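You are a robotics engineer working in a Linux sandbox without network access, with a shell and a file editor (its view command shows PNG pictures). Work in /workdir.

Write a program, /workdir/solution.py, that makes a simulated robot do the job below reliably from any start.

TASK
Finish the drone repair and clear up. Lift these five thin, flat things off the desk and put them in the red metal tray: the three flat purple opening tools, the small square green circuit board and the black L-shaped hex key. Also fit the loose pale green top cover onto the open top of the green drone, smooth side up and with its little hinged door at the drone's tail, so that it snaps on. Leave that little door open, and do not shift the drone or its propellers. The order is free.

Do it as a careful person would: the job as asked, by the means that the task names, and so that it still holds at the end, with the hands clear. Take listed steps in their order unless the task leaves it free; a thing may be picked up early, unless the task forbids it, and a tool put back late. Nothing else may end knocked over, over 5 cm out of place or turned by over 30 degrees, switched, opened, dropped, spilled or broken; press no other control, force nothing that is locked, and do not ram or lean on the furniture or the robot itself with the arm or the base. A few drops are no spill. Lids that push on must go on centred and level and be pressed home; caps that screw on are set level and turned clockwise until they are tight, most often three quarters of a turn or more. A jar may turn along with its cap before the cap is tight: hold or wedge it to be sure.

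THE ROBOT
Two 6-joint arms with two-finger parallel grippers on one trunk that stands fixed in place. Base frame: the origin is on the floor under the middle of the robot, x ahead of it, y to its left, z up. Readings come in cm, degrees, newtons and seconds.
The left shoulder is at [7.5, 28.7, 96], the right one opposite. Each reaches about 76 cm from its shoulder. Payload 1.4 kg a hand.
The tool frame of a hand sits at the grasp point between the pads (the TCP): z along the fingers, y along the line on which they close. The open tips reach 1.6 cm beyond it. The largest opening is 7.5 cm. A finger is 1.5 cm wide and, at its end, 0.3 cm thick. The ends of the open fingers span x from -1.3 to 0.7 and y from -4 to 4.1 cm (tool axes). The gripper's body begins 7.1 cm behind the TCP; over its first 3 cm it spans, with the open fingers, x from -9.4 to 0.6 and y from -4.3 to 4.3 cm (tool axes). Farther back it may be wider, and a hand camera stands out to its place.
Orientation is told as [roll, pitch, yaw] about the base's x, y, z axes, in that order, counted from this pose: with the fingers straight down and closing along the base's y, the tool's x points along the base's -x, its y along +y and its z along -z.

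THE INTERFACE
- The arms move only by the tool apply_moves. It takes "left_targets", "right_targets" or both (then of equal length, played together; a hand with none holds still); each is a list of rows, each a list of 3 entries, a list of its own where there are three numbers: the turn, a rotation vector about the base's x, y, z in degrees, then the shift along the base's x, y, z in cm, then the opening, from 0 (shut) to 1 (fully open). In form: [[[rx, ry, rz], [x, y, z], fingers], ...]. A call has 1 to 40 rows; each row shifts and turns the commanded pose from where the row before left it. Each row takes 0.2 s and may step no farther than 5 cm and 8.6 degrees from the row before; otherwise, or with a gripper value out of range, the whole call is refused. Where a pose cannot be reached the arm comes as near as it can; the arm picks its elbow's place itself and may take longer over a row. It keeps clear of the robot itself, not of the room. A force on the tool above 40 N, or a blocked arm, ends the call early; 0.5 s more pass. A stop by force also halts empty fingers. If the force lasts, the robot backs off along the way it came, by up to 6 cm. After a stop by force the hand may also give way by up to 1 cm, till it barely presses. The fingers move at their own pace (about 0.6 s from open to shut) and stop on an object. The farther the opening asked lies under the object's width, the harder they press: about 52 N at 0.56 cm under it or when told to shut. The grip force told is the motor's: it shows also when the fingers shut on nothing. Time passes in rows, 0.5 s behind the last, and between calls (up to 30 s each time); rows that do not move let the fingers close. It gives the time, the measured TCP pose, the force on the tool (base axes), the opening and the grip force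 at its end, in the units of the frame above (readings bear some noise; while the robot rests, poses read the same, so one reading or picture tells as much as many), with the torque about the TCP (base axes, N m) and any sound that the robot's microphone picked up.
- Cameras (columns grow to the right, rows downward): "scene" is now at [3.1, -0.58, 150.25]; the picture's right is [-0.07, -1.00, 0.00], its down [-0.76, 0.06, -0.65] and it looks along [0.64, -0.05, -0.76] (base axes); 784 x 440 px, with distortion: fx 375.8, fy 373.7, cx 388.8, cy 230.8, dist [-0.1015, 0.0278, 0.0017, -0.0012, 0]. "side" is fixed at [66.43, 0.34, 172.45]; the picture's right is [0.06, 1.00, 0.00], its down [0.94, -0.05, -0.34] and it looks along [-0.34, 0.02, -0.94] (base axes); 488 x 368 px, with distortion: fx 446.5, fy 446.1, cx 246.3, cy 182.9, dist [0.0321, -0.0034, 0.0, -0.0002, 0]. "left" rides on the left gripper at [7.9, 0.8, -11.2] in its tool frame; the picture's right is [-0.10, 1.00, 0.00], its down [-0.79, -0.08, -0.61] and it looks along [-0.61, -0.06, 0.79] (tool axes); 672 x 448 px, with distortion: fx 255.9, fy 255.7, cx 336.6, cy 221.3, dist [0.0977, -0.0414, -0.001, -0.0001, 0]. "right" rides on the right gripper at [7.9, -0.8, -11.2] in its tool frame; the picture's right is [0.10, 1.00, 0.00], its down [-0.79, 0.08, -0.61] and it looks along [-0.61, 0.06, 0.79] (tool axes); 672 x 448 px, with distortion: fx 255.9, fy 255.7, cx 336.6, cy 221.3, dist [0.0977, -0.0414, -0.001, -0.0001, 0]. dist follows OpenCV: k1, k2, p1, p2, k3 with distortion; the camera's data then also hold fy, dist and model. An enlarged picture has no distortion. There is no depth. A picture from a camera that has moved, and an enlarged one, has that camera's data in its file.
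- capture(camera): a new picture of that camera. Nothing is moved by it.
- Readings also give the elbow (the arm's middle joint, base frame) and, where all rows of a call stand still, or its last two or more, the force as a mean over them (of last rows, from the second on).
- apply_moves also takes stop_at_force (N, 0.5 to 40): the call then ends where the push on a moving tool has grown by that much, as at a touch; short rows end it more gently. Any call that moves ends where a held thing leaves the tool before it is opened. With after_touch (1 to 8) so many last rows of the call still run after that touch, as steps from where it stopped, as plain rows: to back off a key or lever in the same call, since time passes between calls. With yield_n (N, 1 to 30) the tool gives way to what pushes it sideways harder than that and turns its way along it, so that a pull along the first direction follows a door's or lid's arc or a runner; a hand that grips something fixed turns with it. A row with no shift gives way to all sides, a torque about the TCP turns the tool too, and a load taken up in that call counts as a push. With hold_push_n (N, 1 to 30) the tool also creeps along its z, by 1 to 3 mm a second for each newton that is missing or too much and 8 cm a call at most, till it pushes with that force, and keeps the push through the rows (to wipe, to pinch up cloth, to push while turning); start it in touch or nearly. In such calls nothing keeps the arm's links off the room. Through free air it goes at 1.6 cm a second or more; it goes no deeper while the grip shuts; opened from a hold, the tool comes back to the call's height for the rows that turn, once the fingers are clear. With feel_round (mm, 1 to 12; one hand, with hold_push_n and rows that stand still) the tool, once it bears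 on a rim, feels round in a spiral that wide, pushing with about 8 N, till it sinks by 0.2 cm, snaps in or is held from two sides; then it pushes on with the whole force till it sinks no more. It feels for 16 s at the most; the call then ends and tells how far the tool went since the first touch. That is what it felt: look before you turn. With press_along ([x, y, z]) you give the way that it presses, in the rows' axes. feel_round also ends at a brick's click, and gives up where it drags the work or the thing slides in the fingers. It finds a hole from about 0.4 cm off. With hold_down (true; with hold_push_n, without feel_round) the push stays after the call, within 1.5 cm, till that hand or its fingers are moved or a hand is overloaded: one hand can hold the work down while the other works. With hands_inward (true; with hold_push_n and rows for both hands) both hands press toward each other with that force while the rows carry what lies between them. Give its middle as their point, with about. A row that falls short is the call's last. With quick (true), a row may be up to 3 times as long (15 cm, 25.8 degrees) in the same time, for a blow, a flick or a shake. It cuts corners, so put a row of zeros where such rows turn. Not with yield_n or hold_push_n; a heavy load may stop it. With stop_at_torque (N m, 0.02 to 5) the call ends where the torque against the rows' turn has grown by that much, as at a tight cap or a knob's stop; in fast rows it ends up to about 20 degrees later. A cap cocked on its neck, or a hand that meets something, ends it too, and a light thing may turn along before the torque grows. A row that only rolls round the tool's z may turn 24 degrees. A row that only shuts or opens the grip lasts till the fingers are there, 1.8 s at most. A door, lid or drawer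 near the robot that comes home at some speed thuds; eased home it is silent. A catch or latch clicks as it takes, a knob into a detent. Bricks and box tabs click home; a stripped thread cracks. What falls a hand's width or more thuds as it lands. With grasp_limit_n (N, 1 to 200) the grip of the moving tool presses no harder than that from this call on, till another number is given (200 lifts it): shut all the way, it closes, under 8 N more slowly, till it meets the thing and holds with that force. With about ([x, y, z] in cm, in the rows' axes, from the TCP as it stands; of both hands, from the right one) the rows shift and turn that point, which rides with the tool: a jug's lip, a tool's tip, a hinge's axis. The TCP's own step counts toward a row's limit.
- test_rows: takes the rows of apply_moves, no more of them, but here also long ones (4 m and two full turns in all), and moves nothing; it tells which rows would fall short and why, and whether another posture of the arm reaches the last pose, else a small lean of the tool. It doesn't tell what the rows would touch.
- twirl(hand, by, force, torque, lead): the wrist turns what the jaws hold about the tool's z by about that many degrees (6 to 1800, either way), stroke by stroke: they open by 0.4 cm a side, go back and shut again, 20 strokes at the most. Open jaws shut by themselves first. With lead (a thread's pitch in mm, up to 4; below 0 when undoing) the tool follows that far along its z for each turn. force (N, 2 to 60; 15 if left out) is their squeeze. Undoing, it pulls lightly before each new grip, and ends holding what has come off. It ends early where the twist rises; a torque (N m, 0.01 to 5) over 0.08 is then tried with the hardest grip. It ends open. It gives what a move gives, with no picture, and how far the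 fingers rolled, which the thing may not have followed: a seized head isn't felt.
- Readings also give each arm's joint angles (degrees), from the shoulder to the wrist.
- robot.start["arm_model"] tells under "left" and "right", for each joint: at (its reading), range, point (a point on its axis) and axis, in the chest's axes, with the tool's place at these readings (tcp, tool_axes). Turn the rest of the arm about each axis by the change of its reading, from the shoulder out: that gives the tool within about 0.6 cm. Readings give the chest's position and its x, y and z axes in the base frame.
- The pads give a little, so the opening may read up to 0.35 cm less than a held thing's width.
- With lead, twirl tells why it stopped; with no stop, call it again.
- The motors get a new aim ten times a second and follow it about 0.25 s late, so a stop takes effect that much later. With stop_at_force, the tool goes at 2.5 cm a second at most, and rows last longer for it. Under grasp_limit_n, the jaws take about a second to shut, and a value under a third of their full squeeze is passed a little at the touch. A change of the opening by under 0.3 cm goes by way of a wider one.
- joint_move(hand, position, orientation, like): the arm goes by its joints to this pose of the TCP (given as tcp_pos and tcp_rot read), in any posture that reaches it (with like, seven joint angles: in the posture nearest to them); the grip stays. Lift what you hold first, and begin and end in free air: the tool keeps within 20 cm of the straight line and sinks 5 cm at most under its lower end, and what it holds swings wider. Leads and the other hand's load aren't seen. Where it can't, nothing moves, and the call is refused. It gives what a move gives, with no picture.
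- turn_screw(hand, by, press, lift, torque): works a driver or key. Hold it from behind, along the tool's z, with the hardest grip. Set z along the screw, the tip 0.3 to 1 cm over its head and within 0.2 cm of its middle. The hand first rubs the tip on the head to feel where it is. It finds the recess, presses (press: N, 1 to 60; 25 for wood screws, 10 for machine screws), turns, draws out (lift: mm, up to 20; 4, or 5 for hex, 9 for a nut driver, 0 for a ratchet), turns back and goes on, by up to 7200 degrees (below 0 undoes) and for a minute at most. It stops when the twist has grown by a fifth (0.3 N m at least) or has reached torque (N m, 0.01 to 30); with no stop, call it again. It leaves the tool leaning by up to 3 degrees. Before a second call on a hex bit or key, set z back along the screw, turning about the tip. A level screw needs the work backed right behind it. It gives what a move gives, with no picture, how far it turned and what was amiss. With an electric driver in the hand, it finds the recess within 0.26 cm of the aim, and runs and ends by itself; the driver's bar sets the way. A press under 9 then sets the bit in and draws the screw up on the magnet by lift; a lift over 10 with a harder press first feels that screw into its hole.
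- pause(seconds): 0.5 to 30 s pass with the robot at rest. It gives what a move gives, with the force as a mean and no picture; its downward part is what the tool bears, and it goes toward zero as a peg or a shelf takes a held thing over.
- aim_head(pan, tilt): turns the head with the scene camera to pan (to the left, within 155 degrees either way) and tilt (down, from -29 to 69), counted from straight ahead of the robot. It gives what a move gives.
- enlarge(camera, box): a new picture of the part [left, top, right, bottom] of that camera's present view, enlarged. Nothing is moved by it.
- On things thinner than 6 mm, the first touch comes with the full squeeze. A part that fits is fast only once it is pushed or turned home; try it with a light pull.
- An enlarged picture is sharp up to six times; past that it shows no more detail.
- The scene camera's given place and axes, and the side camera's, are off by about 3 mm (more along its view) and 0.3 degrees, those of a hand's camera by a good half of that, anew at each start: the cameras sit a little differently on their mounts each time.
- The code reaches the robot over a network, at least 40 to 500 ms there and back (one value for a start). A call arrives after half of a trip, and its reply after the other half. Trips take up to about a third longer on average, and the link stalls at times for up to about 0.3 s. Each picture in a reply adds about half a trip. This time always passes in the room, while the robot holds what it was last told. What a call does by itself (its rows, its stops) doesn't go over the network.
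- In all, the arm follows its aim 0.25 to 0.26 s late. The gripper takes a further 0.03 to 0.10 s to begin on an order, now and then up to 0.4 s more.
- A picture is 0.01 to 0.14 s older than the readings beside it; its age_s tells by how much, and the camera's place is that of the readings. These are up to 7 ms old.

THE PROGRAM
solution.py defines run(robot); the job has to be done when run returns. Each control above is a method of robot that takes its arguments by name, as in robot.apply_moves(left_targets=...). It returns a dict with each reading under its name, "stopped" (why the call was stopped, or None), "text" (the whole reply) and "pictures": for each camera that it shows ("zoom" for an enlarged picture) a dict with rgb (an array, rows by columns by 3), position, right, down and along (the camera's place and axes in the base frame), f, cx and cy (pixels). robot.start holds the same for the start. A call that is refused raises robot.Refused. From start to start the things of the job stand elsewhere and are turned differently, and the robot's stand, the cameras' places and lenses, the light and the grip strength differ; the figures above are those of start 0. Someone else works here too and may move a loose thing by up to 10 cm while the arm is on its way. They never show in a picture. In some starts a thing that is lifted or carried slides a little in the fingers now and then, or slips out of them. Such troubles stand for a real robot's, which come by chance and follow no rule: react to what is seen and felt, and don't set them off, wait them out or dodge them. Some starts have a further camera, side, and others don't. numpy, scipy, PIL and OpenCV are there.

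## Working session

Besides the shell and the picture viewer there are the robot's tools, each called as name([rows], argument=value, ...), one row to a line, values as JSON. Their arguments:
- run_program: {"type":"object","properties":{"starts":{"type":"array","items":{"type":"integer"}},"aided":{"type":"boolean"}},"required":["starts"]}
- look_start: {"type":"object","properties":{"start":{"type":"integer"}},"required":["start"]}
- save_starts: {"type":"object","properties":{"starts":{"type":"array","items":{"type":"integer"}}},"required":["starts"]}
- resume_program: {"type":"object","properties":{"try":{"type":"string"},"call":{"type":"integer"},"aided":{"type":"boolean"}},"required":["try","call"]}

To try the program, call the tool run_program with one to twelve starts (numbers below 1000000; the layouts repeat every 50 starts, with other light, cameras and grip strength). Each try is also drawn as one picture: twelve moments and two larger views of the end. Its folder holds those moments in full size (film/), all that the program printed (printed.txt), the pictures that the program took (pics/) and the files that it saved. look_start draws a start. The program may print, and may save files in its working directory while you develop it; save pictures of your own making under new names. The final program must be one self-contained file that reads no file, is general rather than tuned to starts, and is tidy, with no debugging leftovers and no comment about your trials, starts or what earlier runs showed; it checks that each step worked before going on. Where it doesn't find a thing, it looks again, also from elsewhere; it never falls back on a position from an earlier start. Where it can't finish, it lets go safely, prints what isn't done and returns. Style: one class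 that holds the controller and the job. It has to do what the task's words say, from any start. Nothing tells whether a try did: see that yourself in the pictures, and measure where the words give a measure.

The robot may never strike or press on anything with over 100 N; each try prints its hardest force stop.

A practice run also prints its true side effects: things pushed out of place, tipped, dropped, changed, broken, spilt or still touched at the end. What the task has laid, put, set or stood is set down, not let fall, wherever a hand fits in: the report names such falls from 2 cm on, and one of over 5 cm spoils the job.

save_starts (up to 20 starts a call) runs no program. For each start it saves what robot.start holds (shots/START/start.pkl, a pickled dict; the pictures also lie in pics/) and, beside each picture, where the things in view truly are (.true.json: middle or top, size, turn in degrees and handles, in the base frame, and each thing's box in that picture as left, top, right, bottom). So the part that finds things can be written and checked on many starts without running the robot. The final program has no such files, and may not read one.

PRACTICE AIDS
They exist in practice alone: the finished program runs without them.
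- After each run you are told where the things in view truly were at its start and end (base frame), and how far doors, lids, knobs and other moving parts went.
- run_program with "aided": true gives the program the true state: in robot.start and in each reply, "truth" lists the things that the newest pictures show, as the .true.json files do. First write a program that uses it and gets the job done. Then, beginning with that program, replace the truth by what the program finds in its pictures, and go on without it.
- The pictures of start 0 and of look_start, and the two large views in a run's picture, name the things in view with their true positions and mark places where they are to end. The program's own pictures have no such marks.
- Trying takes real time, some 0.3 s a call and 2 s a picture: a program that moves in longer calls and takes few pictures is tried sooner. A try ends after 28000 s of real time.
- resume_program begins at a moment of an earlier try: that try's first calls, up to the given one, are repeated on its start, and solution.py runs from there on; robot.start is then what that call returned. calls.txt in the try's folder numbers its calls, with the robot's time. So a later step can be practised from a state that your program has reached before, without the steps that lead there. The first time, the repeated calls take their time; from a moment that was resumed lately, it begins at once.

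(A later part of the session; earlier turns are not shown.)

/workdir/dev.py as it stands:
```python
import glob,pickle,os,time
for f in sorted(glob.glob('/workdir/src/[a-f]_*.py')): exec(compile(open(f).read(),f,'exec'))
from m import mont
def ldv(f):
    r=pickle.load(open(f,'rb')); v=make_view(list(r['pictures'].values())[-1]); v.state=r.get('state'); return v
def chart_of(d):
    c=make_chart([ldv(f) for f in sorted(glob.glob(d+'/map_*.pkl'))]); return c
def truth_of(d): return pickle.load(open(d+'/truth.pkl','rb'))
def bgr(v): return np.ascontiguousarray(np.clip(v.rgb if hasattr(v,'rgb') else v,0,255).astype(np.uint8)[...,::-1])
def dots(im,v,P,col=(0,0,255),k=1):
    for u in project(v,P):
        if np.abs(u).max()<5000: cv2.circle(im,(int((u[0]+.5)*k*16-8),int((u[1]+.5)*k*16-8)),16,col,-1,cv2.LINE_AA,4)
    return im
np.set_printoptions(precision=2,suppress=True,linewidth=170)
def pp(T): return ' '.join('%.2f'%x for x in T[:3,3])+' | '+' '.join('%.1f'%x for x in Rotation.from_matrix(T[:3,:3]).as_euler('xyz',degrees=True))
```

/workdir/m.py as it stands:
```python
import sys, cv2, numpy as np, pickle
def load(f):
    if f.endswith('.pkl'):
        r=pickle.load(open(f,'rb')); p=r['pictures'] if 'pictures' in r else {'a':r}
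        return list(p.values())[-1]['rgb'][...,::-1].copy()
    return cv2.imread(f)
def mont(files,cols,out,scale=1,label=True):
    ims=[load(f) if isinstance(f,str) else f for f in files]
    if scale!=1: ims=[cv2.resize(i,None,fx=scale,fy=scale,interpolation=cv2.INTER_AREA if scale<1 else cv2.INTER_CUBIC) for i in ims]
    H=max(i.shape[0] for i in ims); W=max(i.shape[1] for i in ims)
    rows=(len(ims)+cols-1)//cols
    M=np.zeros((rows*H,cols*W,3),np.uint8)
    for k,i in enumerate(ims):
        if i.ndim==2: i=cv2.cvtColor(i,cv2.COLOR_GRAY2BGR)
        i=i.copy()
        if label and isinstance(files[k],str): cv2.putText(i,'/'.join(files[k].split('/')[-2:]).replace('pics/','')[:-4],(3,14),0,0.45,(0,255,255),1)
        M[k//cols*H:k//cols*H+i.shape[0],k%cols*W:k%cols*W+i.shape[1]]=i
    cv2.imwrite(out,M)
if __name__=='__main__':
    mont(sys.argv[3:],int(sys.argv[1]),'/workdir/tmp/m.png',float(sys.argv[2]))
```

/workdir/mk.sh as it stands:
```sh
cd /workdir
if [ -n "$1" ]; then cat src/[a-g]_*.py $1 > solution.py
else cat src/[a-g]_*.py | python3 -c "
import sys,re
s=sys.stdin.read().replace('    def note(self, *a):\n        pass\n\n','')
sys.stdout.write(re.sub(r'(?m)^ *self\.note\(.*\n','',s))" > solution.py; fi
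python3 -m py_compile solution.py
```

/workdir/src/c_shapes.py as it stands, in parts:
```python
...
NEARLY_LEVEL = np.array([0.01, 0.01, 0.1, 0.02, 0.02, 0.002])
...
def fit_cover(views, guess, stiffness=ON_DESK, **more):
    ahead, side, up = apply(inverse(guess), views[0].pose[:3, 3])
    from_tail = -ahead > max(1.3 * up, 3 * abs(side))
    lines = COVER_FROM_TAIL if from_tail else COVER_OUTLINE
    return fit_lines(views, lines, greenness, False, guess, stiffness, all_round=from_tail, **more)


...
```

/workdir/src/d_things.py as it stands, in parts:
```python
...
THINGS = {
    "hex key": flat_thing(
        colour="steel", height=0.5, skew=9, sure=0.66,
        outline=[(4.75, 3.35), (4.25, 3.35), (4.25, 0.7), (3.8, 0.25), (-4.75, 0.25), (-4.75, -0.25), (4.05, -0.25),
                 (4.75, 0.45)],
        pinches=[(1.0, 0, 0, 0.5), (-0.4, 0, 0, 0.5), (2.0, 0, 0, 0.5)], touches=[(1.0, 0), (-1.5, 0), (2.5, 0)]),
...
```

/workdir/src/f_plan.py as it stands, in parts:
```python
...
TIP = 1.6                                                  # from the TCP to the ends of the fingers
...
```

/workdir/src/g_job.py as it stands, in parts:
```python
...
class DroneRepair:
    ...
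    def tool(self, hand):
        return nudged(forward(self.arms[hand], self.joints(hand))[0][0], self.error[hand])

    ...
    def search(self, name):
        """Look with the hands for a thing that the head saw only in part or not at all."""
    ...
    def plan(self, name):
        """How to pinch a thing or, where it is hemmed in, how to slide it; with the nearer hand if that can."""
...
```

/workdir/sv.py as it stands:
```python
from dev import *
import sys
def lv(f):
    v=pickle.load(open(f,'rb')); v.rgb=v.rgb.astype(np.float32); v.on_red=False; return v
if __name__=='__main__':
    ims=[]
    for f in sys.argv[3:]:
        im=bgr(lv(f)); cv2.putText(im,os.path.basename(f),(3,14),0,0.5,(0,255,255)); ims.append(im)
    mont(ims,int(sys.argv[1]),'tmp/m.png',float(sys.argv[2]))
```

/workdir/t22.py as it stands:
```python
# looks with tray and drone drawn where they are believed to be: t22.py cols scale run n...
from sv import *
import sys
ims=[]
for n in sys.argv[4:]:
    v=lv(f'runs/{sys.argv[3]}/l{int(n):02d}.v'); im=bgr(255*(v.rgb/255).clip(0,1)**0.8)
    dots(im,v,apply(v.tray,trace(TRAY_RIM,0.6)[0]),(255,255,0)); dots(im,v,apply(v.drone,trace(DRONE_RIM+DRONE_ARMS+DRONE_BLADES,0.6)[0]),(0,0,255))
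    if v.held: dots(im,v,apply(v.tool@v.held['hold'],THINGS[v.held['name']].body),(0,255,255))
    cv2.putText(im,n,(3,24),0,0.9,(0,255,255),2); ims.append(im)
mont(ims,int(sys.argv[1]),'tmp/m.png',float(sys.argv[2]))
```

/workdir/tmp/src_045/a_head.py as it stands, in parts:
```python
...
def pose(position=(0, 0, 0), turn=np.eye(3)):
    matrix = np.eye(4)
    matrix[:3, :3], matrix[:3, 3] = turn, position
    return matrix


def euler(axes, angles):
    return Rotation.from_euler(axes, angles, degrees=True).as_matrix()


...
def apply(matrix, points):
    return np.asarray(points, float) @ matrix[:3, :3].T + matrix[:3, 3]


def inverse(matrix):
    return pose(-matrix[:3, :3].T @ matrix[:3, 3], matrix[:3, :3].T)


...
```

```bash
cd /workdir && grep "cover\|seated\|EVENT\|SETB\|drone\|lifted\|arms\|examined" runs/047_start86/log.txt | cut -c1-170 | sed -n 3,140p | grep -v "spot"
```

```text
  62 L03 EVENT None stopped in row 1 (right hand): the force on the tool passed its limit at 40 N (the readings are from after the stop); the commanded pose is now the me
  62 L03 SETBACK the right arm stopped in row 1 (right hand): the force on the tool passed its limit at 40 N (the readings are from after the stop); the commanded pose is
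  72 L03 stock drone 0.97 [41.25 13.99 75.01 | -0.0 0.2 -171.5]
  72 L03 stock cover 0.88 [42.02 30.08 75.00 | -0.0 0.0 -87.4]
 389 L40 drone 0.90 [41.24 13.99 75.03 | 0.4 -0.0 -171.4]
 389 L40 plan cover left SLIDE 42.36 31.29 75.00 h93 t-0 s0 by [-1.55  5.8   0.  ]
 434 L44 drone 0.92 [41.24 14.00 75.05 | 0.3 -0.2 -171.5]
 434 L44 plan cover left 41.19 35.36 75.06 h94 t10 s0 op7.2 cost 1.1/3.3 -> 41.90 13.77 78.34 h8 t7 s1
 457 L46 touch cover [41.17 35.10 76.99 | -180.0 9.9 -86.4] F [-2.6, 0.0, 11.7]
 459 L46 shut cover 5.32 [41.18 35.08 76.99 | -180.0 9.9 -86.4] F [-2.7, -0.3, 11.5]
 459 L47 hold cover 0.88 [0.04 -0.01 -0.10 | -1.8 -0.6 0.1]
 462 L48 hold cover 0.87 [-0.02 0.04 0.01 | -0.2 0.1 0.1]
 468 L49 hold cover 0.71 [0.04 -0.01 -0.04 | -0.4 -1.4 0.1]
 468 L49 arms 0.90
 473 L50 hold cover 0.72 [0.14 -0.00 0.02 | -1.7 2.3 0.5]
 473 L50 arms 0.99
 494 L51 seated 0.73 False [-0.23 -0.12 -0.17 | -1.3 -1.5 -0.1]
 520 L52 seated 0.63 False [-0.16 -0.10 -0.17 | -2.6 -0.8 0.3]
 548 L53 seated 0.66 False [-0.22 -0.07 -0.24 | -0.4 -1.6 -0.4]
 548 L53 SETBACK the cover has not snapped on
 555 L53 stock cover 0.63 [40.36 13.97 78.33 | -0.0 0.0 -172.0]
 573 L54 examined 0.70 [40.50 14.06 78.13 | -3.9 -4.6 -171.9] [-0.19 -0.09 -0.24 | -3.0 -2.0 -0.2]
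 581 L55 seated 0.68 False [-0.17 -0.13 -0.16 | -2.4 -1.9 -0.1]
 581 L55 plan cover left 41.73 13.84 78.01 h8 t-5 s4 op7.2 cost 2.6/3.5 -> 41.22 35.03 75.00 h94 t-0 s0
 598 L57 touch cover [41.76 13.72 79.81 | 176.1 -4.7 -171.6] F [0.2, -0.1, 2.6]
 600 L57 shut cover 5.45 [41.69 13.73 79.69 | 176.1 -4.8 -171.7] F [-0.3, 0.4, 1.6]
 600 L58 hold cover 0.71 [0.09 0.13 0.03 | 0.5 0.5 1.2]
 602 L59 hold cover 0.78 [-0.20 -0.05 -0.09 | 0.2 -0.7 -0.3]
 602 L59 lifted 0.51 0.99
 606 L60 hold cover 0.67 [0.08 0.03 0.04 | -0.8 0.9 0.3]
 628 L62 drone 0.92 [41.18 13.99 75.05 | 0.1 -0.4 -171.6]
 628 L62 plan cover left 41.20 35.36 75.06 h94 t10 s0 op7.2 cost 2.1/4.3 -> 41.86 13.75 78.37 h8 t7 s1
 650 L64 touch cover [40.92 35.18 76.85 | 180.0 9.7 -86.6] F [-0.9, 0.2, 13.6]
 652 L64 shut cover 5.34 [40.96 35.16 76.84 | 180.0 9.6 -86.7] F [-4.5, -0.5, 12.2]
 652 L65 hold cover 0.85 [0.02 0.02 -0.21 | -1.9 -0.6 0.7]
 654 L66 hold cover 0.84 [-0.00 -0.02 0.04 | -0.4 -0.0 0.1]
 662 L67 hold cover 0.69 [0.01 0.02 -0.11 | -0.4 -1.3 0.1]
 662 L67 arms 0.91
 667 L68 hold cover 0.80 [0.10 0.02 0.10 | -1.4 2.3 0.4]
 667 L68 arms 0.99
 689 L69 seated 0.67 False [-0.25 0.10 -0.43 | -1.5 -1.4 -0.8]
 714 L70 seated 0.65 False [-0.21 0.08 -0.51 | -0.8 -1.1 -0.8]
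 739 L71 seated 0.57 False [-0.15 0.04 -0.49 | -0.3 -1.0 -0.3]
 739 L71 SETBACK the cover has not snapped on
 746 L71 stock cover 0.85 [40.12 13.89 78.33 | -0.0 -0.0 -173.3]
 759 L72 examined 0.72 [40.36 13.98 78.16 | -3.8 -6.8 -172.2] [-0.09 -0.04 -0.23 | -2.8 -3.9 -0.4]
 765 L73 seated 0.66 False [-0.14 0.08 -0.55 | -0.9 -0.8 0.0]
 765 L73 plan cover left 42.03 13.80 78.09 h6 t13 s4 op7.2 cost 3.1/4.0 -> 41.03 35.55 75.15 h94 t20 s0
 784 L75 touch cover [41.33 13.62 79.74 | 176.3 13.1 -173.2] F [-0.1, 0.2, 1.8]
 785 L75 shut cover 5.42 [41.39 13.71 79.66 | 176.3 13.1 -173.0] F [4.3, -1.7, 0.5]
 785 L76 hold cover 0.89 [-0.14 0.09 -0.09 | -0.3 0.3 -1.3]
 787 L77 hold cover 0.86 [-0.08 -0.08 -0.02 | 0.0 -0.4 0.1]
 787 L77 lifted 0.51 0.69
 790 L78 hold cover 0.72 [-0.00 -0.03 0.04 | -0.7 1.0 0.2]
 815 L80 drone 0.08 [40.86 13.62 74.51 | -1.6 0.8 -175.8]
 815 L80 SETBACK the drone is no longer where it was
 820 L80 stock cover 0.87 [40.76 33.98 75.00 | -0.0 -0.0 -86.1]
 833 L81 examined 0.89 [40.73 33.96 75.02 | -0.3 -0.2 -86.1] [-6.89 -18.76 -3.45 | 2.1 -1.1 82.5]
 841 L82 drone 0.93 [38.70 14.31 75.05 | 0.0 -0.1 -168.4]
 841 L82 plan cover left SLIDE 41.05 35.18 75.00 h94 t-0 s0 by [-3.86  1.04  0.  ]
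 884 L86 drone 0.88 [38.71 14.30 75.03 | 0.3 0.0 -168.3]
 884 L86 plan cover left 39.60 35.66 75.06 h97 t10 s0 op7.2 cost 3.1/5.3 -> 39.37 14.10 78.36 h11 t8 s1
 906 L88 touch cover [39.77 35.24 76.92 | -179.7 9.9 -83.3] F [-2.7, -0.2, 12.9]
 908 L88 shut cover 5.31 [39.71 35.17 76.91 | -180.0 9.8 -84.0] F [0.7, 1.3, 15.4]
 908 L89 hold cover 0.85 [0.17 -0.02 -0.20 | -1.4 0.3 0.5]
 910 L90 hold cover 0.83 [-0.03 0.03 -0.01 | -0.1 0.1 0.2]
 917 L91 hold cover 0.77 [0.06 0.05 0.01 | 0.3 -2.2 0.3]
 917 L91 arms 0.92
 922 L92 hold cover 0.72 [0.08 -0.04 0.04 | -1.5 1.3 0.8]
 922 L92 arms 0.99
 944 L93 seated 0.63 False [-0.21 0.08 -0.04 | 0.6 -3.1 -1.1]
 968 L94 seated 0.58 False [-0.20 0.14 -0.53 | -0.3 0.1 -0.7]
 994 L95 seated 0.63 False [-0.16 0.10 -0.48 | -0.5 -0.3 -1.0]
 994 L95 SETBACK the cover has not snapped on
1001 L95 stock cover 0.71 [37.69 14.09 78.33 | -0.0 0.0 -169.9]
1015 L96 examined 0.70 [37.92 14.20 78.18 | -2.6 -5.1 -170.0] [-0.13 0.02 -0.18 | -1.8 -2.7 -1.5]
1022 L97 seated 0.65 False [-0.15 0.07 -0.43 | -1.4 -0.9 -1.1]
1022 L97 plan cover left 39.59 14.08 78.17 h9 t15 s3 op6.5 cost 4.5/5.4 -> 39.60 35.72 75.15 h97 t20 s0
1040 L99 touch cover [39.18 13.91 79.77 | 177.6 14.8 -170.6] F [-0.1, -0.3, 1.7]
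1041 L99 shut cover 5.37 [39.13 13.99 79.59 | 177.5 14.6 -170.5] F [2.1, -1.8, 2.0]
1041 L100 hold cover 0.86 [0.01 0.06 -0.15 | -1.4 -0.9 -0.3]
1044 L101 hold cover 0.89 [-0.01 -0.03 -0.02 | -0.3 -0.6 0.0]
1044 L101 lifted 1.00 0.07
1063 L101 SETBACK the drone came up with its cover
1068 L101 stock cover 0.82 [38.39 14.46 78.33 | -0.0 -0.0 -170.8]
1082 L102 examined 0.74 [38.30 14.47 78.21 | -1.8 -2.6 -170.4] [-0.55 -0.17 -0.13 | -1.0 -0.3 -1.8]
1089 L103 seated 0.67 False [-0.59 -0.12 -0.41 | -1.1 0.7 -1.5]
1089 L103 plan cover left 39.12 14.20 78.28 h10 t-18 s2 op7.2 cost 2.0/2.9 -> 39.70 34.87 75.12 h97 t-15 s0
1105 L105 touch cover [39.56 14.11 79.95 | 178.0 -17.7 -169.8] F [-0.1, 0.5, 1.4]
1107 L105 shut cover 5.67 [39.36 14.16 79.70 | 177.8 -18.3 -169.6] F [-5.1, 1.7, 1.1]
1107 L106 hold cover 0.60 [0.08 0.20 -0.01 | -1.6 -0.8 1.0]
1109 L107 hold cover 0.64 [0.01 -0.05 -0.01 | -0.7 -0.2 0.2]
1109 L107 lifted 0.53 0.67
1112 L108 hold cover 0.67 [-0.04 0.04 0.01 | -1.9 -0.7 -0.5]
1137 L110 drone 0.89 [38.45 14.43 75.06 | -0.1 -0.3 -170.8]
1137 L110 plan cover left 39.65 35.30 75.00 h97 t-0 s0 op7.2 cost 4.0/6.2 -> 38.80 14.13 78.33 h9 t-3 s1
1160 L112 touch cover [39.61 35.10 76.87 | -179.8 -0.3 -82.1] F [-2.0, 0.3, 12.8]
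1162 L112 shut cover 5.40 [39.57 35.07 76.85 | -179.9 -0.4 -82.3] F [-2.4, -0.3, 14.3]
1162 L113 hold cover 0.86 [-0.03 0.04 -0.09 | -1.3 0.4 0.3]
1165 L114 hold cover 0.85 [0.01 0.00 0.01 | -0.7 0.4 0.1]
1172 L115 hold cover 0.78 [0.03 0.00 -0.14 | -0.4 -1.7 0.2]
1172 L115 arms 0.98
1179 L116 hold cover 0.81 [-0.03 0.03 0.05 | 0.5 0.1 -0.1]
1179 L116 arms 0.98
1199 L117 seated 0.78 False [-0.10 -0.09 -0.19 | -1.3 1.2 -0.2]
1217 L117 EVENT snap None 38.07 14.35 79.86 h-26 t0 s0
1220 L118 seated 0.67 True [-0.06 -0.06 -0.08 | -1.3 -1.2 0.7]
```

```bash
cd /workdir && cat > t63.py <<'E'
import re,glob,numpy as np
rows=[]
num=r'\[(\S+) (\S+) (\S+) \| (\S+) (\S+) (\S+)\]'
for d in sorted(glob.glob('runs/0[34]*_start*')):
    if int(d[5:8])<33: continue
    try: L=open(d+'/log.txt').read().splitlines()
    except: continue
    holds=[];plan=None;yaw=None;armed=False
    for l in L:
        m=re.search(r' drone \S+ '+num,l)
        if m and 'stock' not in l: yaw=float(m.group(6))
        m=re.search(r'plan cover .*-> .* h(\S+) t(\S+)',l)
        if m: plan=tuple(map(float,m.groups())); holds=[]
        m=re.search(r'L(\d+) hold cover (\S+) '+num,l)
        if m: holds.append([float(x) for x in m.groups()])
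        if ' arms ' in l: armed=True
        m=re.search(r'seated (\S+) (\w+) '+num,l)
        if m and armed and len(holds)==4:
            armed=False
            o=[float(x) for x in m.groups()[2:]]; h=np.array(holds)
            rest=L[L.index(l):]; ok=False
            for r in rest:
                if 'seated' in r and 'True' in r: ok=True;break
                if 'SETBACK' in r: break
            rows.append((plan[1]>20,yaw,d[5:],int(h[0,0]),plan[1],h[2,2],h[3,2],h[2,3],h[3,3],h[2,6],h[3,6],h[2,1],h[3,1],m.group(2),ok,o))
for r in sorted(rows,key=lambda r:r[:2]):
    if not r[0]: print('%5.0f %-12s L%d t%2.0f dx %5.2f %5.2f dy %5.2f %5.2f pitch %4.1f %4.1f sc %.2f %.2f %-5s %-5s'%r[1:15],'off %5.2f %5.2f'%tuple(r[15][:2]))
for g in (0,1):
    R=[r for r in rows if r[0]==g]; a=np.array([[r[5]+r[6],r[7]+r[8],r[15][0],r[15][1]] for r in R])
    print(g,len(R),'mean',a.mean(0).round(3),'sd',a.std(0).round(3),'corr x %.2f y %.2f'%(np.corrcoef(a[:,0],a[:,2])[0,1],np.corrcoef(a[:,1],a[:,3])[0,1]))
E
python t63.py
```

```text
 -178 047_start120 L50 t-3 dx  0.02  0.03 dy  0.01  0.01 pitch -0.6  0.2 sc 0.76 0.86 False True  off -0.14  0.09
 -178 038_start20  L49 t-2 dx  0.09 -0.02 dy -0.01  0.01 pitch -0.5 -1.3 sc 0.67 0.76 False True  off  0.11 -0.00
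 -172 038_start36  L65 t 7 dx  0.05 -0.06 dy -0.03 -0.03 pitch -2.4  1.2 sc 0.70 0.76 True  True  off  0.03  0.09
 -172 046_start75  L47 t 7 dx  0.01  0.12 dy -0.02  0.03 pitch -0.0  1.1 sc 0.74 0.75 False False off -0.14 -0.16
 -172 033_start25  L46 t 7 dx -0.09  0.09 dy -0.05  0.05 pitch  0.6  0.1 sc 0.78 0.84 True  True  off -0.12 -0.03
 -172 038_start36  L45 t 7 dx  0.03 -0.03 dy -0.09  0.02 pitch -1.0  0.6 sc 0.72 0.80 False False off -0.00  0.16
 -172 046_start75  L65 t 8 dx  0.06  0.07 dy  0.01  0.01 pitch -0.3  1.7 sc 0.73 0.74 False False off -0.12 -0.16
 -172 047_start86  L65 t 7 dx  0.01  0.10 dy  0.02  0.02 pitch -1.3  2.3 sc 0.69 0.80 False False off -0.25  0.10
 -172 047_start86  L47 t 7 dx  0.04  0.14 dy -0.01 -0.00 pitch -1.4  2.3 sc 0.71 0.72 False False off -0.23 -0.12
 -171 046_start75  L83 t-3 dx  0.01 -0.01 dy  0.01  0.02 pitch -0.6  0.2 sc 0.81 0.80 False True  off  0.17  0.03
 -171 047_start86  L113 t-3 dx  0.03 -0.03 dy  0.00  0.03 pitch -1.7  0.1 sc 0.78 0.81 False True  off -0.10 -0.09
 -170 046_start72  L45 t-3 dx -0.03  0.03 dy -0.03 -0.00 pitch -0.3  0.4 sc 0.73 0.81 True  True  off -0.02  0.16
 -170 033_start22  L43 t-3 dx  0.00  0.04 dy -0.03  0.01 pitch  0.1 -0.3 sc 0.78 0.80 False True  off  0.16  0.06
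 -168 047_start86  L89 t 8 dx  0.06  0.08 dy  0.05 -0.04 pitch -2.2  1.3 sc 0.77 0.72 False False off -0.21  0.08
 -167 034_start20  L58 t 7 dx  0.16 -0.08 dy  0.07 -0.01 pitch -2.0  0.4 sc 0.72 0.73 False False off -0.11  0.16
 -160 039_start57  L46 t 7 dx -0.01  0.06 dy  0.02  0.01 pitch  0.2 -0.8 sc 0.78 0.84 False False off -0.18  0.04
 -159 039_start57  L63 t-3 dx  0.03  0.01 dy -0.04 -0.02 pitch -0.0 -1.2 sc 0.73 0.80 False False off -0.22 -0.01
 -158 039_start57  L81 t-3 dx  0.00  0.02 dy  0.04 -0.06 pitch  0.3 -2.1 sc 0.78 0.81 False True  off  0.06 -0.20
 -136 034_start39  L36 t-3 dx  0.15 -0.15 dy -0.04 -0.01 pitch  2.0 -3.3 sc 0.66 0.72 True  True  off  0.04  0.06
 -136 036_start39  L50 t-3 dx  0.14 -0.15 dy  0.07 -0.05 pitch  1.0 -3.0 sc 0.56 0.81 False True  off  0.03  0.03
 -136 047_start89  L49 t-2 dx  0.11 -0.12 dy -0.04 -0.03 pitch  1.1 -1.5 sc 0.62 0.75 True  True  off  0.00 -0.06
 -135 045_start64  L44 t-3 dx  0.04 -0.03 dy -0.03  0.02 pitch -1.4 -0.1 sc 0.80 0.81 True  True  off -0.01  0.11
 -122 041_start56  L48 t 7 dx  0.06 -0.05 dy  0.03 -0.02 pitch -0.2 -0.1 sc 0.85 0.75 True  True  off  0.07  0.04
 -114 040_start15  L17 t-2 dx  0.02 -0.01 dy -0.03  0.06 pitch -0.9 -0.0 sc 0.75 0.81 True  True  off  0.13  0.01
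 -113 045_start65  L45 t-2 dx  0.08 -0.00 dy  0.01  0.01 pitch -0.1  0.1 sc 0.78 0.82 True  True  off  0.05 -0.00
 -106 044_start58  L41 t-3 dx  0.02 -0.03 dy  0.02 -0.04 pitch -0.7  0.3 sc 0.85 0.80 True  True  off  0.26 -0.16
 -102 036_start33  L41 t-2 dx -0.00  0.02 dy  0.02 -0.01 pitch -0.1 -0.1 sc 0.72 0.76 False True  off  0.08 -0.03
  -98 045_start63  L45 t-2 dx  0.10 -0.10 dy  0.04  0.02 pitch -0.1 -0.2 sc 0.68 0.77 True  True  off  0.01 -0.00
  -92 038_start34  L51 t-3 dx  0.01 -0.01 dy -0.00  0.03 pitch  0.2  0.1 sc 0.77 0.78 True  True  off  0.13  0.09
  -90 038_start35  L45 t-3 dx  0.29 -0.31 dy  0.11 -0.10 pitch -0.8  1.0 sc 0.54 0.80 True  True  off  0.09  0.10
  -80 038_start38  L34 t-2 dx  0.04 -0.01 dy  0.03 -0.03 pitch -0.2  0.2 sc 0.77 0.77 True  True  off -0.09  0.06
  -80 039_start38  L47 t-2 dx  0.09 -0.10 dy  0.03 -0.01 pitch -0.3 -0.1 sc 0.82 0.76 True  True  off -0.02  0.07
   62 034_start27  L47 t-2 dx -0.03  0.14 dy  0.02  0.10 pitch  0.1 -2.1 sc 0.73 0.71 True  True  off  0.07  0.15
   63 046_start77  L47 t-2 dx -0.02  0.08 dy  0.01 -0.02 pitch -0.1  0.5 sc 0.78 0.76 False True  off  0.12 -0.15
   69 033_start23  L36 t-2 dx  0.13 -0.08 dy -0.11  0.12 pitch  0.6 -0.7 sc 0.76 0.78 True  True  off  0.01 -0.09
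   69 046_start73  L43 t-2 dx -0.04  0.01 dy -0.01 -0.02 pitch -0.3  0.1 sc 0.78 0.76 True  True  off  0.16 -0.08
   81 041_start55  L41 t-2 dx -0.01  0.02 dy  0.03  0.03 pitch  0.5 -0.5 sc 0.72 0.76 True  True  off  0.18 -0.09
   81 040_start5   L11 t 8 dx -0.05  0.22 dy  0.09 -0.01 pitch -0.1  1.4 sc 0.85 0.63 False False off -0.16 -0.11
   82 040_start5   L29 t-2 dx -0.00  0.02 dy  0.01 -0.01 pitch  1.0 -0.8 sc 0.79 0.78 True  True  off  0.01 -0.04
   95 045_start68  L47 t-2 dx  0.15 -0.00 dy -0.01  0.05 pitch -0.2  0.0 sc 0.71 0.72 True  True  off  0.27 -0.11
  100 044_start60  L46 t-2 dx -0.05 -0.02 dy -0.02  0.01 pitch  0.1 -0.1 sc 0.80 0.78 False True  off  0.14 -0.13
  168 039_start51  L49 t-2 dx  0.02  0.02 dy -0.01 -0.01 pitch  0.9 -0.6 sc 0.72 0.77 True  True  off  0.10 -0.06
  168 047_start101 L63 t 7 dx  0.06  0.05 dy -0.00  0.03 pitch  0.6  0.2 sc 0.69 0.79 True  True  off -0.14  0.06
  168 047_start101 L45 t 7 dx -0.01  0.17 dy  0.03  0.01 pitch  1.0  0.6 sc 0.62 0.68 False False off -0.18 -0.04
0 44 mean [ 0.043  0.008  0.001 -0.004] sd [0.06  0.038 0.134 0.098] corr x -0.50 y 0.06
1 28 mean [ 0.011  0.006  0.02  -0.039] sd [0.054 0.035 0.092 0.089] corr x -0.07 y 0.08
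```

```bash
cd /workdir && python t22.py 2 1.15 047_start86 48 49 50 51
```

```text
(no output)
```

View /workdir/tmp/m.png

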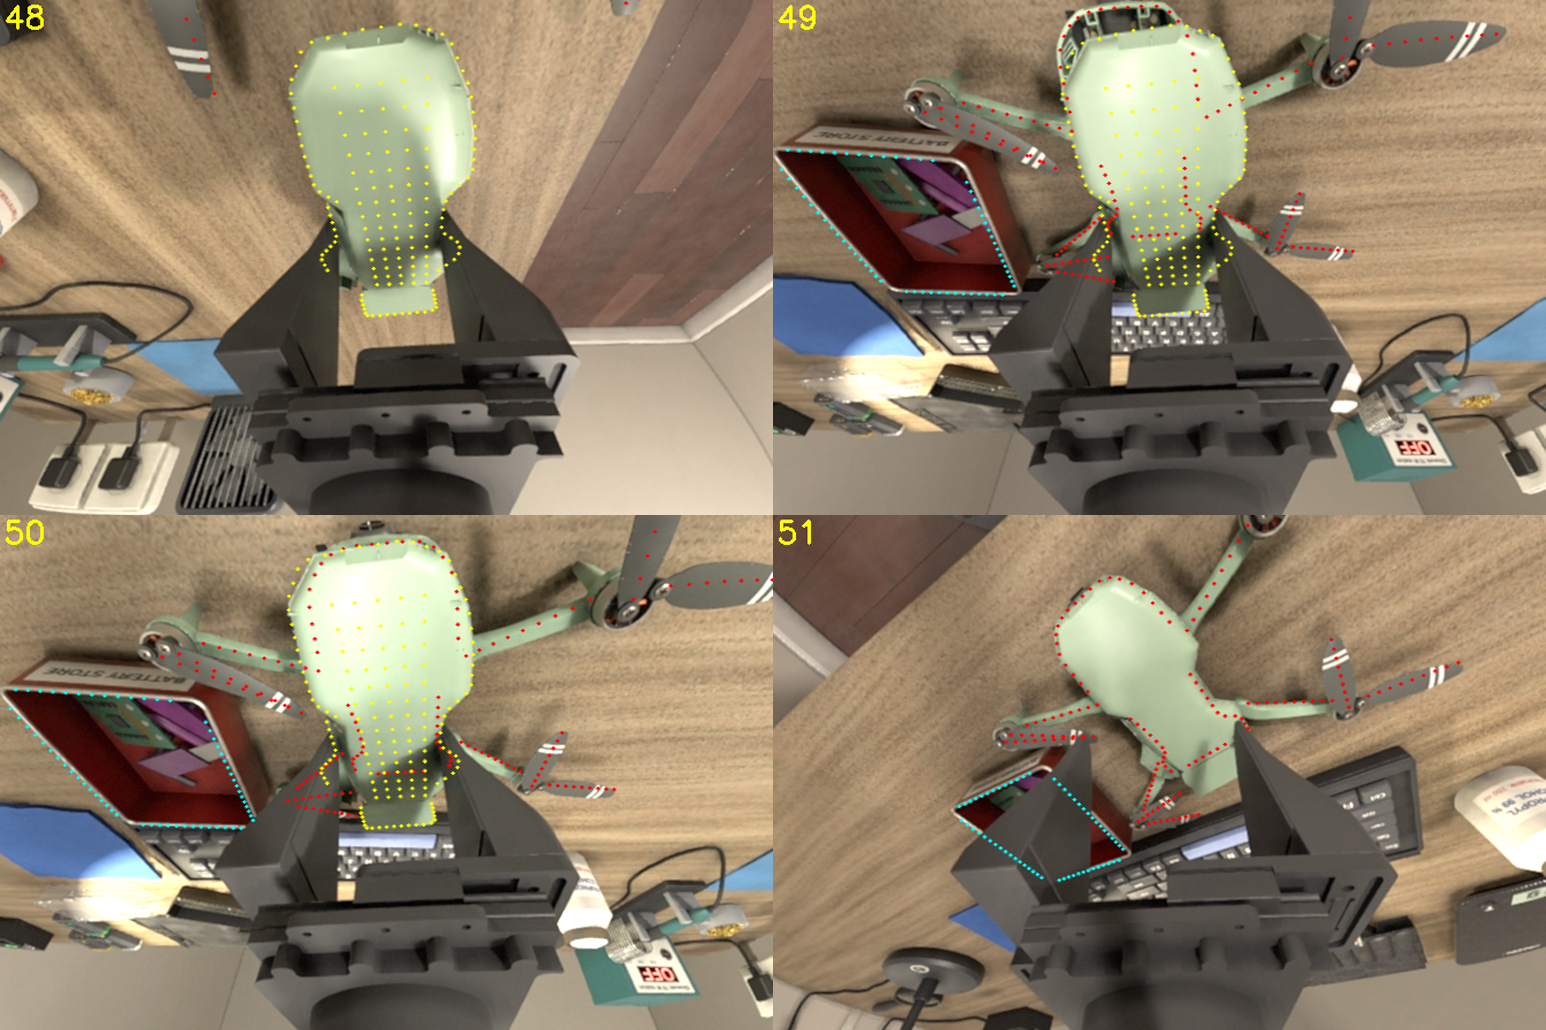

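```bash
cd /workdir && sh mk.sh && cat > t64.py <<'E'
from sv import *
import re,glob
num=r'\[(\S+) (\S+) (\S+) \| (\S+) (\S+) (\S+)\]'
STIFF=np.full(6,50.)
out=[]
for d in sorted(glob.glob('runs/0[34]*_start*')):
    if int(d[5:8])<36: continue
    try: L=open(d+'/log.txt').read().splitlines()
    except: continue
    arms=[int(re.search(r'L(\d+)',l).group(1)) for l in L if ' arms ' in l]
    for a,b in zip(arms,arms[1:]):
        if b!=a+1: continue
        try: va,vb=lv(f'{d}/l{a:02d}.v'),lv(f'{d}/l{b:02d}.v')
        except: continue
        old=va.held['hold']; row=[]
        for v in (va,vb):
            p,s=fit_cover([v],v.tool@old,NEARLY_LEVEL)
            s0=fit_cover([v],v.tool@old,STIFF,reaches=(0.1,))[1]
            mv=np.linalg.norm(apply(p,THINGS['cover'].body)-apply(v.tool@old,THINGS['cover'].body),axis=1)
            row+=[s-s0,(inverse(v.tool@old)@p)[0,3]]
            for sh in ((0.15,0,0),(-0.15,0,0),(0.3,0,0),(0,0,0.2)):
                g=v.tool@old@pose(sh)
                row.append(fit_cover([v],g,NEARLY_LEVEL)[1]-fit_cover([v],g,STIFF,reaches=(0.1,))[1])
        out.append(row)
        if row[0]>0.12 or row[6]>0.12: print(d[5:],a,np.round(row,2))
out=np.array(out); print(len(out))
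for q in (5,25,50,75,95,100): print(q,np.percentile(out,q,axis=0).round(2))
E
python t64.py; grep -h "hold cover" runs/0[34]*/log.txt | awk '{gsub(/[\[\]]/,""); if (p==$2-0 && 0) print; n=substr($2,2)+0; if (n==last+1 && ($6^2+$7^2+$8^2>0.06 || $11^2>12)) print; last=n}' | head -30
```

```text
036_start29 43 [ 0.03 -0.03  0.39  0.32  0.44  0.76  0.48  0.07  0.23  0.5   0.56  0.52]
036_start30 48 [ 0.59 -0.06  0.61  0.47  0.61  0.56  0.63 -0.07  0.72  0.54  0.73  0.55]
038_start20 51 [0.22 0.08 0.28 0.25 0.35 0.13 0.19 0.05 0.43 0.34 0.5  0.26]
038_start36 47 [0.41 0.03 0.5  0.53 0.54 0.47 0.23 0.   0.35 0.4  0.37 0.42]
038_start36 67 [ 0.05  0.05  0.21  0.32  0.34  0.23  0.21 -0.01  0.3   0.43  0.39  0.36]
038_start37 46 [ 0.15 -0.06  0.46  0.2   0.41  0.5   0.04  0.04  0.3   0.3   0.29  0.65]
039_start57 65 [0.05 0.03 0.16 0.29 0.31 0.28 0.29 0.04 0.28 0.41 0.44 0.41]
039_start74 49 [ 0.32 -0.1   0.34  0.02  0.37  0.72  0.26 -0.08  0.31  0.03  0.5   0.61]
040_start5 13 [ 0.64 -0.04  0.68  0.52  0.68  0.39  0.21  0.18  0.33  0.27  0.38  0.04]
041_start52 42 [ 0.01 -0.02  0.31  0.22  0.29  0.61  0.21  0.09  0.01  0.28  0.18  0.41]
041_start53 45 [0.04 0.   0.34 0.44 0.36 0.75 0.64 0.07 0.4  0.71 0.48 0.18]
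041_start55 43 [-0.   -0.01  0.37  0.19  0.38  0.15  0.13  0.02  0.42  0.27  0.45  0.22]
041_start56 50 [0.12 0.06 0.12 0.31 0.23 0.23 0.02 0.01 0.26 0.18 0.41 0.05]
044_start103 43 [ 0.32 -0.01  0.56  0.35  0.59  0.62  0.02  0.02  0.33  0.26  0.42  0.64]
045_start63 47 [-0.12  0.09  0.18  0.08  0.25 -0.02  0.22 -0.01  0.51  0.25  0.6   0.23]
045_start65 47 [0.08 0.08 0.06 0.24 0.33 0.1  0.13 0.07 0.2  0.27 0.46 0.19]
045_start68 49 [0.2  0.16 0.   0.28 0.41 0.37 0.29 0.16 0.27 0.37 0.45 0.37]
046_start69 45 [ 0.46 -0.04  0.54  0.35  0.45  0.45  0.43 -0.02  0.62  0.43  0.51  0.37]
046_start75 67 [ 0.14  0.06  0.26  0.17  0.32  0.26 -0.06  0.13  0.05  0.09  0.29  0.04]
047_start101 65 [0.24 0.06 0.4  0.28 0.5  0.26 0.52 0.11 0.44 0.45 0.61 0.46]
047_start112 50 [ 0.3   0.01  0.31  0.49  0.3   0.62  0.04 -0.    0.44  0.29  0.47  0.83]
047_start82 59 [-0.02  0.07  0.21  0.25  0.26  0.71  0.32  0.09  0.08  0.63  0.22  0.54]
047_start86 67 [0.02 0.01 0.29 0.16 0.27 0.21 0.14 0.11 0.18 0.18 0.37 0.21]
047_start86 91 [0.16 0.05 0.51 0.36 0.55 0.22 0.21 0.12 0.3  0.31 0.34 0.14]
047_start89 51 [-0.06  0.12 -0.04  0.08  0.19  0.13  0.13 -0.01  0.3   0.3   0.4   0.25]
61
5 [-0.03 -0.06  0.06  0.08  0.25  0.03 -0.04 -0.05  0.05  0.09  0.22  0.05]
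25 [ 0.   -0.01  0.22  0.19  0.31  0.18  0.01 -0.01  0.25  0.19  0.37  0.19]
50 [0.03 0.01 0.28 0.24 0.37 0.26 0.05 0.01 0.3  0.26 0.41 0.29]
75 [0.11 0.05 0.38 0.31 0.45 0.62 0.19 0.06 0.35 0.36 0.47 0.55]
95 [0.41 0.12 0.54 0.47 0.56 0.78 0.48 0.16 0.49 0.5  0.56 0.79]
100 [0.64 0.29 0.68 0.53 0.68 0.81 0.64 0.18 0.72 0.71 0.73 0.84]
 399 L47 hold cover 0.54 0.29 0.11 0.58 | 0.1 -0.8 1.9
 406 L48 hold cover 0.80 -0.31 -0.10 -0.53 | -0.4 1.0 -1.7
```

```bash
cd /workdir && cat > t65.py <<'E'
from dev import *
import re,glob
num=r'\[(\S+) (\S+) (\S+) \| (\S+) (\S+) (\S+)\]'
for d in sorted(glob.glob('runs/0[34]*_start*')):
    try: L=open(d+'/log.txt').read().splitlines()
    except: continue
    dr=None; seat=None
    for i,l in enumerate(L):
        m=re.search(r'L\d+ drone (\S+) '+num,l)
        if m and float(m.group(1))>0.5: dr=np.array(list(map(float,m.groups()[1:])))
        m=re.search(r'seated \S+ \w+ '+num,l)
        if m: seat=m.groups()
        m=re.search(r'shut cover (\S+) '+num,l)
        if m:
            v=list(map(float,m.groups())); T=pose(v[1:4],euler('xyz',v[4:7]))
            if v[3]<78.9: continue
            D=pose(dr[:3],euler('xyz',dr[3:])); 
            tips=apply(inverse(D)@T,[(x,y*v[0]/2,TIP) for y in (-1,1) for x in (-0.5,0.6)])
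            right=tips[tips[:,1]<0][:,2].min() if (tips[:,1]<0).any() else np.nan; left=tips[tips[:,1]>0][:,2].min() if (tips[:,1]>0).any() else np.nan
            nxt=[x for x in L[i+1:i+5] if 'lifted' in x or 'SETBACK' in x]
            after=None
            for x in L[i+1:]:
                m2=re.search(r'L\d+ drone (\S+) '+num,x)
                if m2 and float(m2.group(1))>0.5: after=np.array(list(map(float,m2.groups()[1:]))); break
            print('%-13s w%.2f tilt %5.1f tipR %.2f tipL %.2f x %.1f'%(d[5:],v[0],v[5],right,left,tips[:,0].mean()),'seat z',seat and seat[2],'|',nxt[0][9:50] if nxt else '', '| moved', None if after is None else (after-dr)[[0,1,5]].round(1))
E
python t65.py
```

```text
038_start36   w5.47 tilt   0.0 tipR 3.16 tipL 3.14 x -0.1 seat z -0.45 | lifted 0.40 1.00 | moved [-0.1  0.2 -0.2]
039_start57   w5.41 tilt  10.1 tipR 2.87 tipL 2.89 x -0.5 seat z -0.24 | SETBACK the cover has slipped | moved [-0.5 -0.1  0.8]
039_start57   w5.42 tilt  10.0 tipR 3.00 tipL 3.06 x -0.8 seat z -0.26 | lifted 0.10 0.98 | moved [0.1 0.  1. ]
040_start18   w5.94 tilt  12.5 tipR 2.66 tipL 2.95 x -0.0 seat z -0.27 | lifted 0.95 0.17 | moved None
040_start18   w5.35 tilt   5.4 tipR 2.96 tipL 2.99 x -0.2 seat z -0.35 | SETBACK the cover has snapped on under th | moved None
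040_start5    w5.44 tilt   5.0 tipR 3.10 tipL 2.79 x -0.7 seat z -0.23 | lifted 0.44 1.00 | moved [-0.1  0.   1. ]
040_start9    w5.35 tilt   5.5 tipR 3.02 tipL 3.12 x -4.1 seat z None | lifted 0.10 0.26 | moved [ 0.2  0.  -1.1]
046_start75   w5.38 tilt  15.1 tipR 3.12 tipL 2.79 x -0.9 seat z 0.22 | lifted 0.29 0.91 | moved [ 0.  -0.   0.1]
046_start75   w5.41 tilt   3.5 tipR 3.06 tipL 2.60 x -0.6 seat z -0.42 | lifted 0.24 1.00 | moved [-0.1  0.   0.2]
047_start101  w5.40 tilt  -4.6 tipR 3.05 tipL 2.82 x -0.2 seat z -0.34 | lifted 0.65 1.00 | moved [-0.   0.  -0.3]
047_start86   w5.45 tilt  -4.8 tipR 3.21 tipL 2.81 x -0.2 seat z -0.16 | lifted 0.51 0.99 | moved [-0.1 -0.  -0.1]
047_start86   w5.42 tilt  13.1 tipR 3.09 tipL 2.74 x -0.5 seat z -0.55 | lifted 0.51 0.69 | moved [-2.5  0.3  3.2]
047_start86   w5.37 tilt  14.6 tipR 2.99 tipL 2.73 x -0.7 seat z -0.43 |  lifted 1.00 0.07 | moved [-0.3  0.1 -2.5]
047_start86   w5.67 tilt -18.3 tipR 3.11 tipL 2.88 x -0.1 seat z -0.41 |  lifted 0.53 0.67 | moved [-0.3  0.1 -2.5]
```

```bash
cd /workdir && grep "in tray hex" runs/047_start82/log.txt | tail -3; python - <<'E'
import re,glob,numpy as np,collections
sc=collections.defaultdict(list); un=[]
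for d in sorted(glob.glob('/workdir/runs/0[34]*_start*')):
    try: L=open(d+'/log.txt').read().splitlines()
    except: continue
    for i,l in enumerate(L):
        m=re.search(r'in tray (\D+) (\S+) (.*)',l)
        if not m: continue
        if 'search' in L[i-1]:
            if float(m.group(2))>0.45 and 'start82' not in d: un.append((d[-12:],l[5:80]))
        else: sc[m.group(1)].append(float(m.group(2)))
for k,v in sc.items(): print(k,len(v),np.percentile(v,(0,5,25,50,75)).round(2))
for u in un: print(u)
E
grep -n -B4 -A12 "board" runs/047_start82/log.txt | grep -A8 "shut board" | cut -c1-150
```

```text
 857 L78 in tray hex key 0.44 [53.12 6.67 75.95 | 180.0 0.0 126.1]
 868 L79 in tray hex key 0.41 [51.02 -1.44 75.95 | 180.0 0.0 126.1]
 917 L81 in tray hex key 0.72 [48.14 4.07 75.95 | 0.0 0.0 -66.4]
hex key 66 [0.55 0.59 0.75 0.82 0.88]
wedge 59 [0.69 0.79 0.88 0.96 1.  ]
pry tool 62 [0.58 0.64 0.76 0.88 0.95]
case opener 64 [0.48 0.55 0.7  0.78 0.9 ]
board 66 [0.54 0.59 0.8  0.89 0.97]
('/033_start22', 'L50 in tray board 0.75 [53.24 -1.55 75.85 | 0.0 0.0 21.4]')
('/033_start27', 'L88 in tray case opener 0.69 [51.39 -13.06 75.60 | 180.0 0.0 -72.2]')
('/033_start28', 'L64 in tray pry tool 0.82 [50.88 -4.26 76.00 | 0.0 0.0 39.1]')
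('/036_start20', 'L48 in tray wedge 0.49 [53.31 -2.33 76.00 | -180.0 0.0 -137.4]')
('/036_start20', 'L65 in tray wedge 0.49 [53.34 -2.34 76.00 | -180.0 0.0 -137.1]')
('/038_start38', 'L40 in tray wedge 0.47 [46.37 -0.74 75.80 | 180.0 0.0 91.4]')
('/038_start38', 'L42 in tray wedge 0.52 [46.65 0.13 75.80 | -180.0 0.0 91.7]')
('/039_start57', 'L13 in tray wedge 0.74 [50.32 -1.53 75.45 | 0.0 0.0 44.2]')
('/041_start52', 'L21 in tray pry tool 0.99 [51.15 -4.77 75.65 | 0.0 0.0 25.1]')
('/042_start15', 'L06 in tray hex key 0.85 [43.51 -3.29 75.20 | 0.0 0.0 150.4]')
('/042_start15', 'L18 in tray wedge 0.82 [42.83 -2.13 75.45 | 180.0 0.0 49.5]')
('/042_start15', 'L30 in tray pry tool 0.95 [39.88 0.01 75.65 | 0.0 0.0 29.4]')
('/042_start15', 'L42 in tray case opener 0.47 [40.20 -3.48 75.85 | 0.0 0.0 -129.2]')
('/042_start15', 'L43 in tray case opener 0.74 [40.15 -3.28 75.85 | -180.0 0.0 -132.8]')
('/042_start15', 'L55 in tray board 0.95 [39.11 -3.34 75.85 | 0.0 0.0 27.7]')
('s/042_start2', 'L06 in tray hex key 0.90 [51.51 -3.24 75.20 | 0.0 0.0 -175.2]')
('s/042_start2', 'L18 in tray wedge 0.98 [50.47 -3.49 75.45 | 0.0 0.0 -127.0]')
('s/042_start2', 'L30 in tray pry tool 1.04 [50.48 -2.68 75.65 | 0.0 0.0 32.4]')
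('s/042_start2', 'L45 in tray board 0.86 [52.04 -2.95 75.45 | 0.0 0.0 4.9]')
('s/042_start2', 'L57 in tray case opener 0.50 [47.94 -2.44 75.60 | 0.0 0.0 -175.8]')
('s/042_start2', 'L89 in tray pry tool 0.56 [50.13 -1.11 75.60 | 0.0 0.0 31.4]')
('s/042_start2', 'L108 in tray case opener 0.56 [51.47 1.36 75.60 | 0.0 0.0 -4.3]')
('s/042_start5', 'L06 in tray hex key 0.85 [48.22 -3.56 75.20 | 0.0 0.0 133.8]')
('s/042_start5', 'L18 in tray wedge 1.03 [47.96 -4.60 75.45 | 0.0 0.0 -52.1]')
('s/042_start5', 'L28 in tray pry tool 0.78 [47.79 -4.56 75.45 | 0.0 0.0 131.3]')
('s/042_start5', 'L35 in tray case opener 0.68 [50.00 -2.93 75.45 | 180.0 0.0 138.1]')
('s/042_start5', 'L42 in tray board 0.97 [49.39 -3.68 75.45 | 0.0 0.0 63.1]')
('s/042_start5', 'L51 in tray wedge 0.95 [47.12 -6.99 75.60 | -180.0 0.0 146.3]')
('s/042_start5', 'L56 in tray pry tool 0.62 [48.43 -7.42 75.60 | 0.0 0.0 124.4]')
('s/042_start5', 'L59 in tray case opener 0.46 [50.94 -6.07 75.60 | 0.0 0.0 -140.6]')
('s/042_start5', 'L65 in tray case opener 0.69 [45.31 -4.04 75.60 | 180.0 0.0 -47.5]')
('s/042_start5', 'L70 in tray wedge 0.91 [47.52 -6.53 75.60 | 0.0 0.0 -49.2]')
('/044_start60', 'L52 in tray wedge 0.70 [40.24 0.49 75.60 | 180.0 0.0 135.9]')
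('047_start117', 'L13 in tray wedge 0.94 [52.38 -10.39 75.45 | 0.0 0.0 -139.2]')
130: 584 L48 shut board 4.28 [38.24 -30.14 76.59 | -180.0 23.5 179.3] F [-5.1, 0.7, 9.0]
131: 584 L49 hold board 0.68 [1.52 -0.05 -0.10 | -0.1 -0.0 -1.1]
132: 591 L50 hold board 0.66 [-0.03 -0.06 0.00 | -0.0 0.0 -0.8]
133: 598 L51 hold board 0.81 [0.04 0.11 -0.02 | 0.8 -0.0 2.3]
134- 598 L51 tray 0.66 [0.07 -0.04 -0.03 | 0.1 0.1 0.3]
135- 598 L51 berth 11.83 [50.11 1.99 80.18 | 180.0 40.0 -165.0]
136- 602 L51 gently [50.85 2.21 80.84 | 0.4 -20.2 15.8]
137: 605 L52 hold board 0.79 [-0.09 0.35 0.03 | 0.9 0.0 2.3]
138- 605 L52 tray 0.65 [-0.08 0.07 0.00 | -0.1 -0.0 -1.2]
```

```bash
cd /workdir && sed -n '120,142p' runs/047_start82/log.txt | cut -c1-170; tail -14 runs/047_start82/log.txt | cut -c1-150; python t22.py 2 1.1 047_start82 3 5 48 81
```

```text
 537 L44 tray 0.66 [-0.03 0.03 0.00 | -0.1 -0.0 -1.2]
 537 L44 berth 3.44 [50.56 2.11 78.04 | 180.0 40.0 -165.0]
 541 L44 gently [51.51 2.37 79.55 | 0.4 10.1 -164.2]
 547 L45 hold case opener 0.96 [-0.07 -0.34 -0.01 | 1.1 0.0 -6.2]
 547 L45 tray 0.73 [-0.01 -0.05 0.01 | -0.1 -0.0 0.6]
 559 L46 in tray case opener 0.55 [-0.17 -0.10 -1.42 | -2.1 -10.0 11.1]
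 559 L46 plan board right 37.30 -30.13 75.15 h-1 t20 s0 op6.2 cost 1.6/13.7 -> 51.10 2.11 78.97 h15 t40 s0
 566 L47 spot board 0.95 [36.91 -30.19 75.00 | 0.0 0.0 -1.1]
 575 L48 spot board 0.92 [36.83 -30.20 75.00 | 0.0 0.0 -0.9]
 582 L48 touch board [36.56 -30.10 76.58 | -179.9 20.1 179.3] F [-7.3, -0.4, 18.8]
 584 L48 shut board 4.28 [38.24 -30.14 76.59 | -180.0 23.5 179.3] F [-5.1, 0.7, 9.0]
 584 L49 hold board 0.68 [1.52 -0.05 -0.10 | -0.1 -0.0 -1.1]
 591 L50 hold board 0.66 [-0.03 -0.06 0.00 | -0.0 0.0 -0.8]
 598 L51 hold board 0.81 [0.04 0.11 -0.02 | 0.8 -0.0 2.3]
 598 L51 tray 0.66 [0.07 -0.04 -0.03 | 0.1 0.1 0.3]
 598 L51 berth 11.83 [50.11 1.99 80.18 | 180.0 40.0 -165.0]
 602 L51 gently [50.85 2.21 80.84 | 0.4 -20.2 15.8]
 605 L52 hold board 0.79 [-0.09 0.35 0.03 | 0.9 0.0 2.3]
 605 L52 tray 0.65 [-0.08 0.07 0.00 | -0.1 -0.0 -1.2]
 614 L53 in tray board 0.86 [-0.29 -0.37 -3.21 | 0.2 20.2 2.3]
 625 L54 drone 0.91 [48.39 20.45 74.86 | -0.6 0.2 -6.5]
 625 L54 plan cover left 47.27 36.44 75.22 h-87 t30 s0 op7.2 cost 2.4/6.4 -> 47.90 20.89 78.34 h-6 t32 s-2
 632 L55 spot cover 0.95 [46.86 34.78 74.82 | -0.6 -0.2 -88.1]
 868 L79 SETBACK the hex key is nowhere to be seen
 891 L80 UNLOCATED 32
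 894 L80 UNLOCATED 20
 897 L80 stock tray 0.65 [50.93 6.02 74.98 | 0.0 0.0 110.6]
 906 L80 stock hex key 0.46 [69.30 55.09 75.00 | 0.0 0.0 -176.1]
 917 L81 search hex key 0.37 [57.04 14.62 75.00 | -180.0 0.0 90.1]
 917 L81 in tray hex key 0.72 [48.14 4.07 75.95 | 0.0 0.0 -66.4]
 940 L82 UNLOCATED 32
 943 L82 stock tray 0.63 [51.26 5.15 75.00 | -0.0 -0.1 110.7]
 953 L82 stock hex key 0.46 [69.21 55.15 75.00 | 0.0 0.0 -174.2]
 953 L82 stock board 0.37 [42.96 14.80 75.00 | 0.0 0.0 51.0]
 953 L82 stock case opener 0.19 [65.60 8.40 75.00 | 0.0 0.0 0.0]
 953 L82 stock wedge 0 None
 953 L82 stock pry tool 0 None
```

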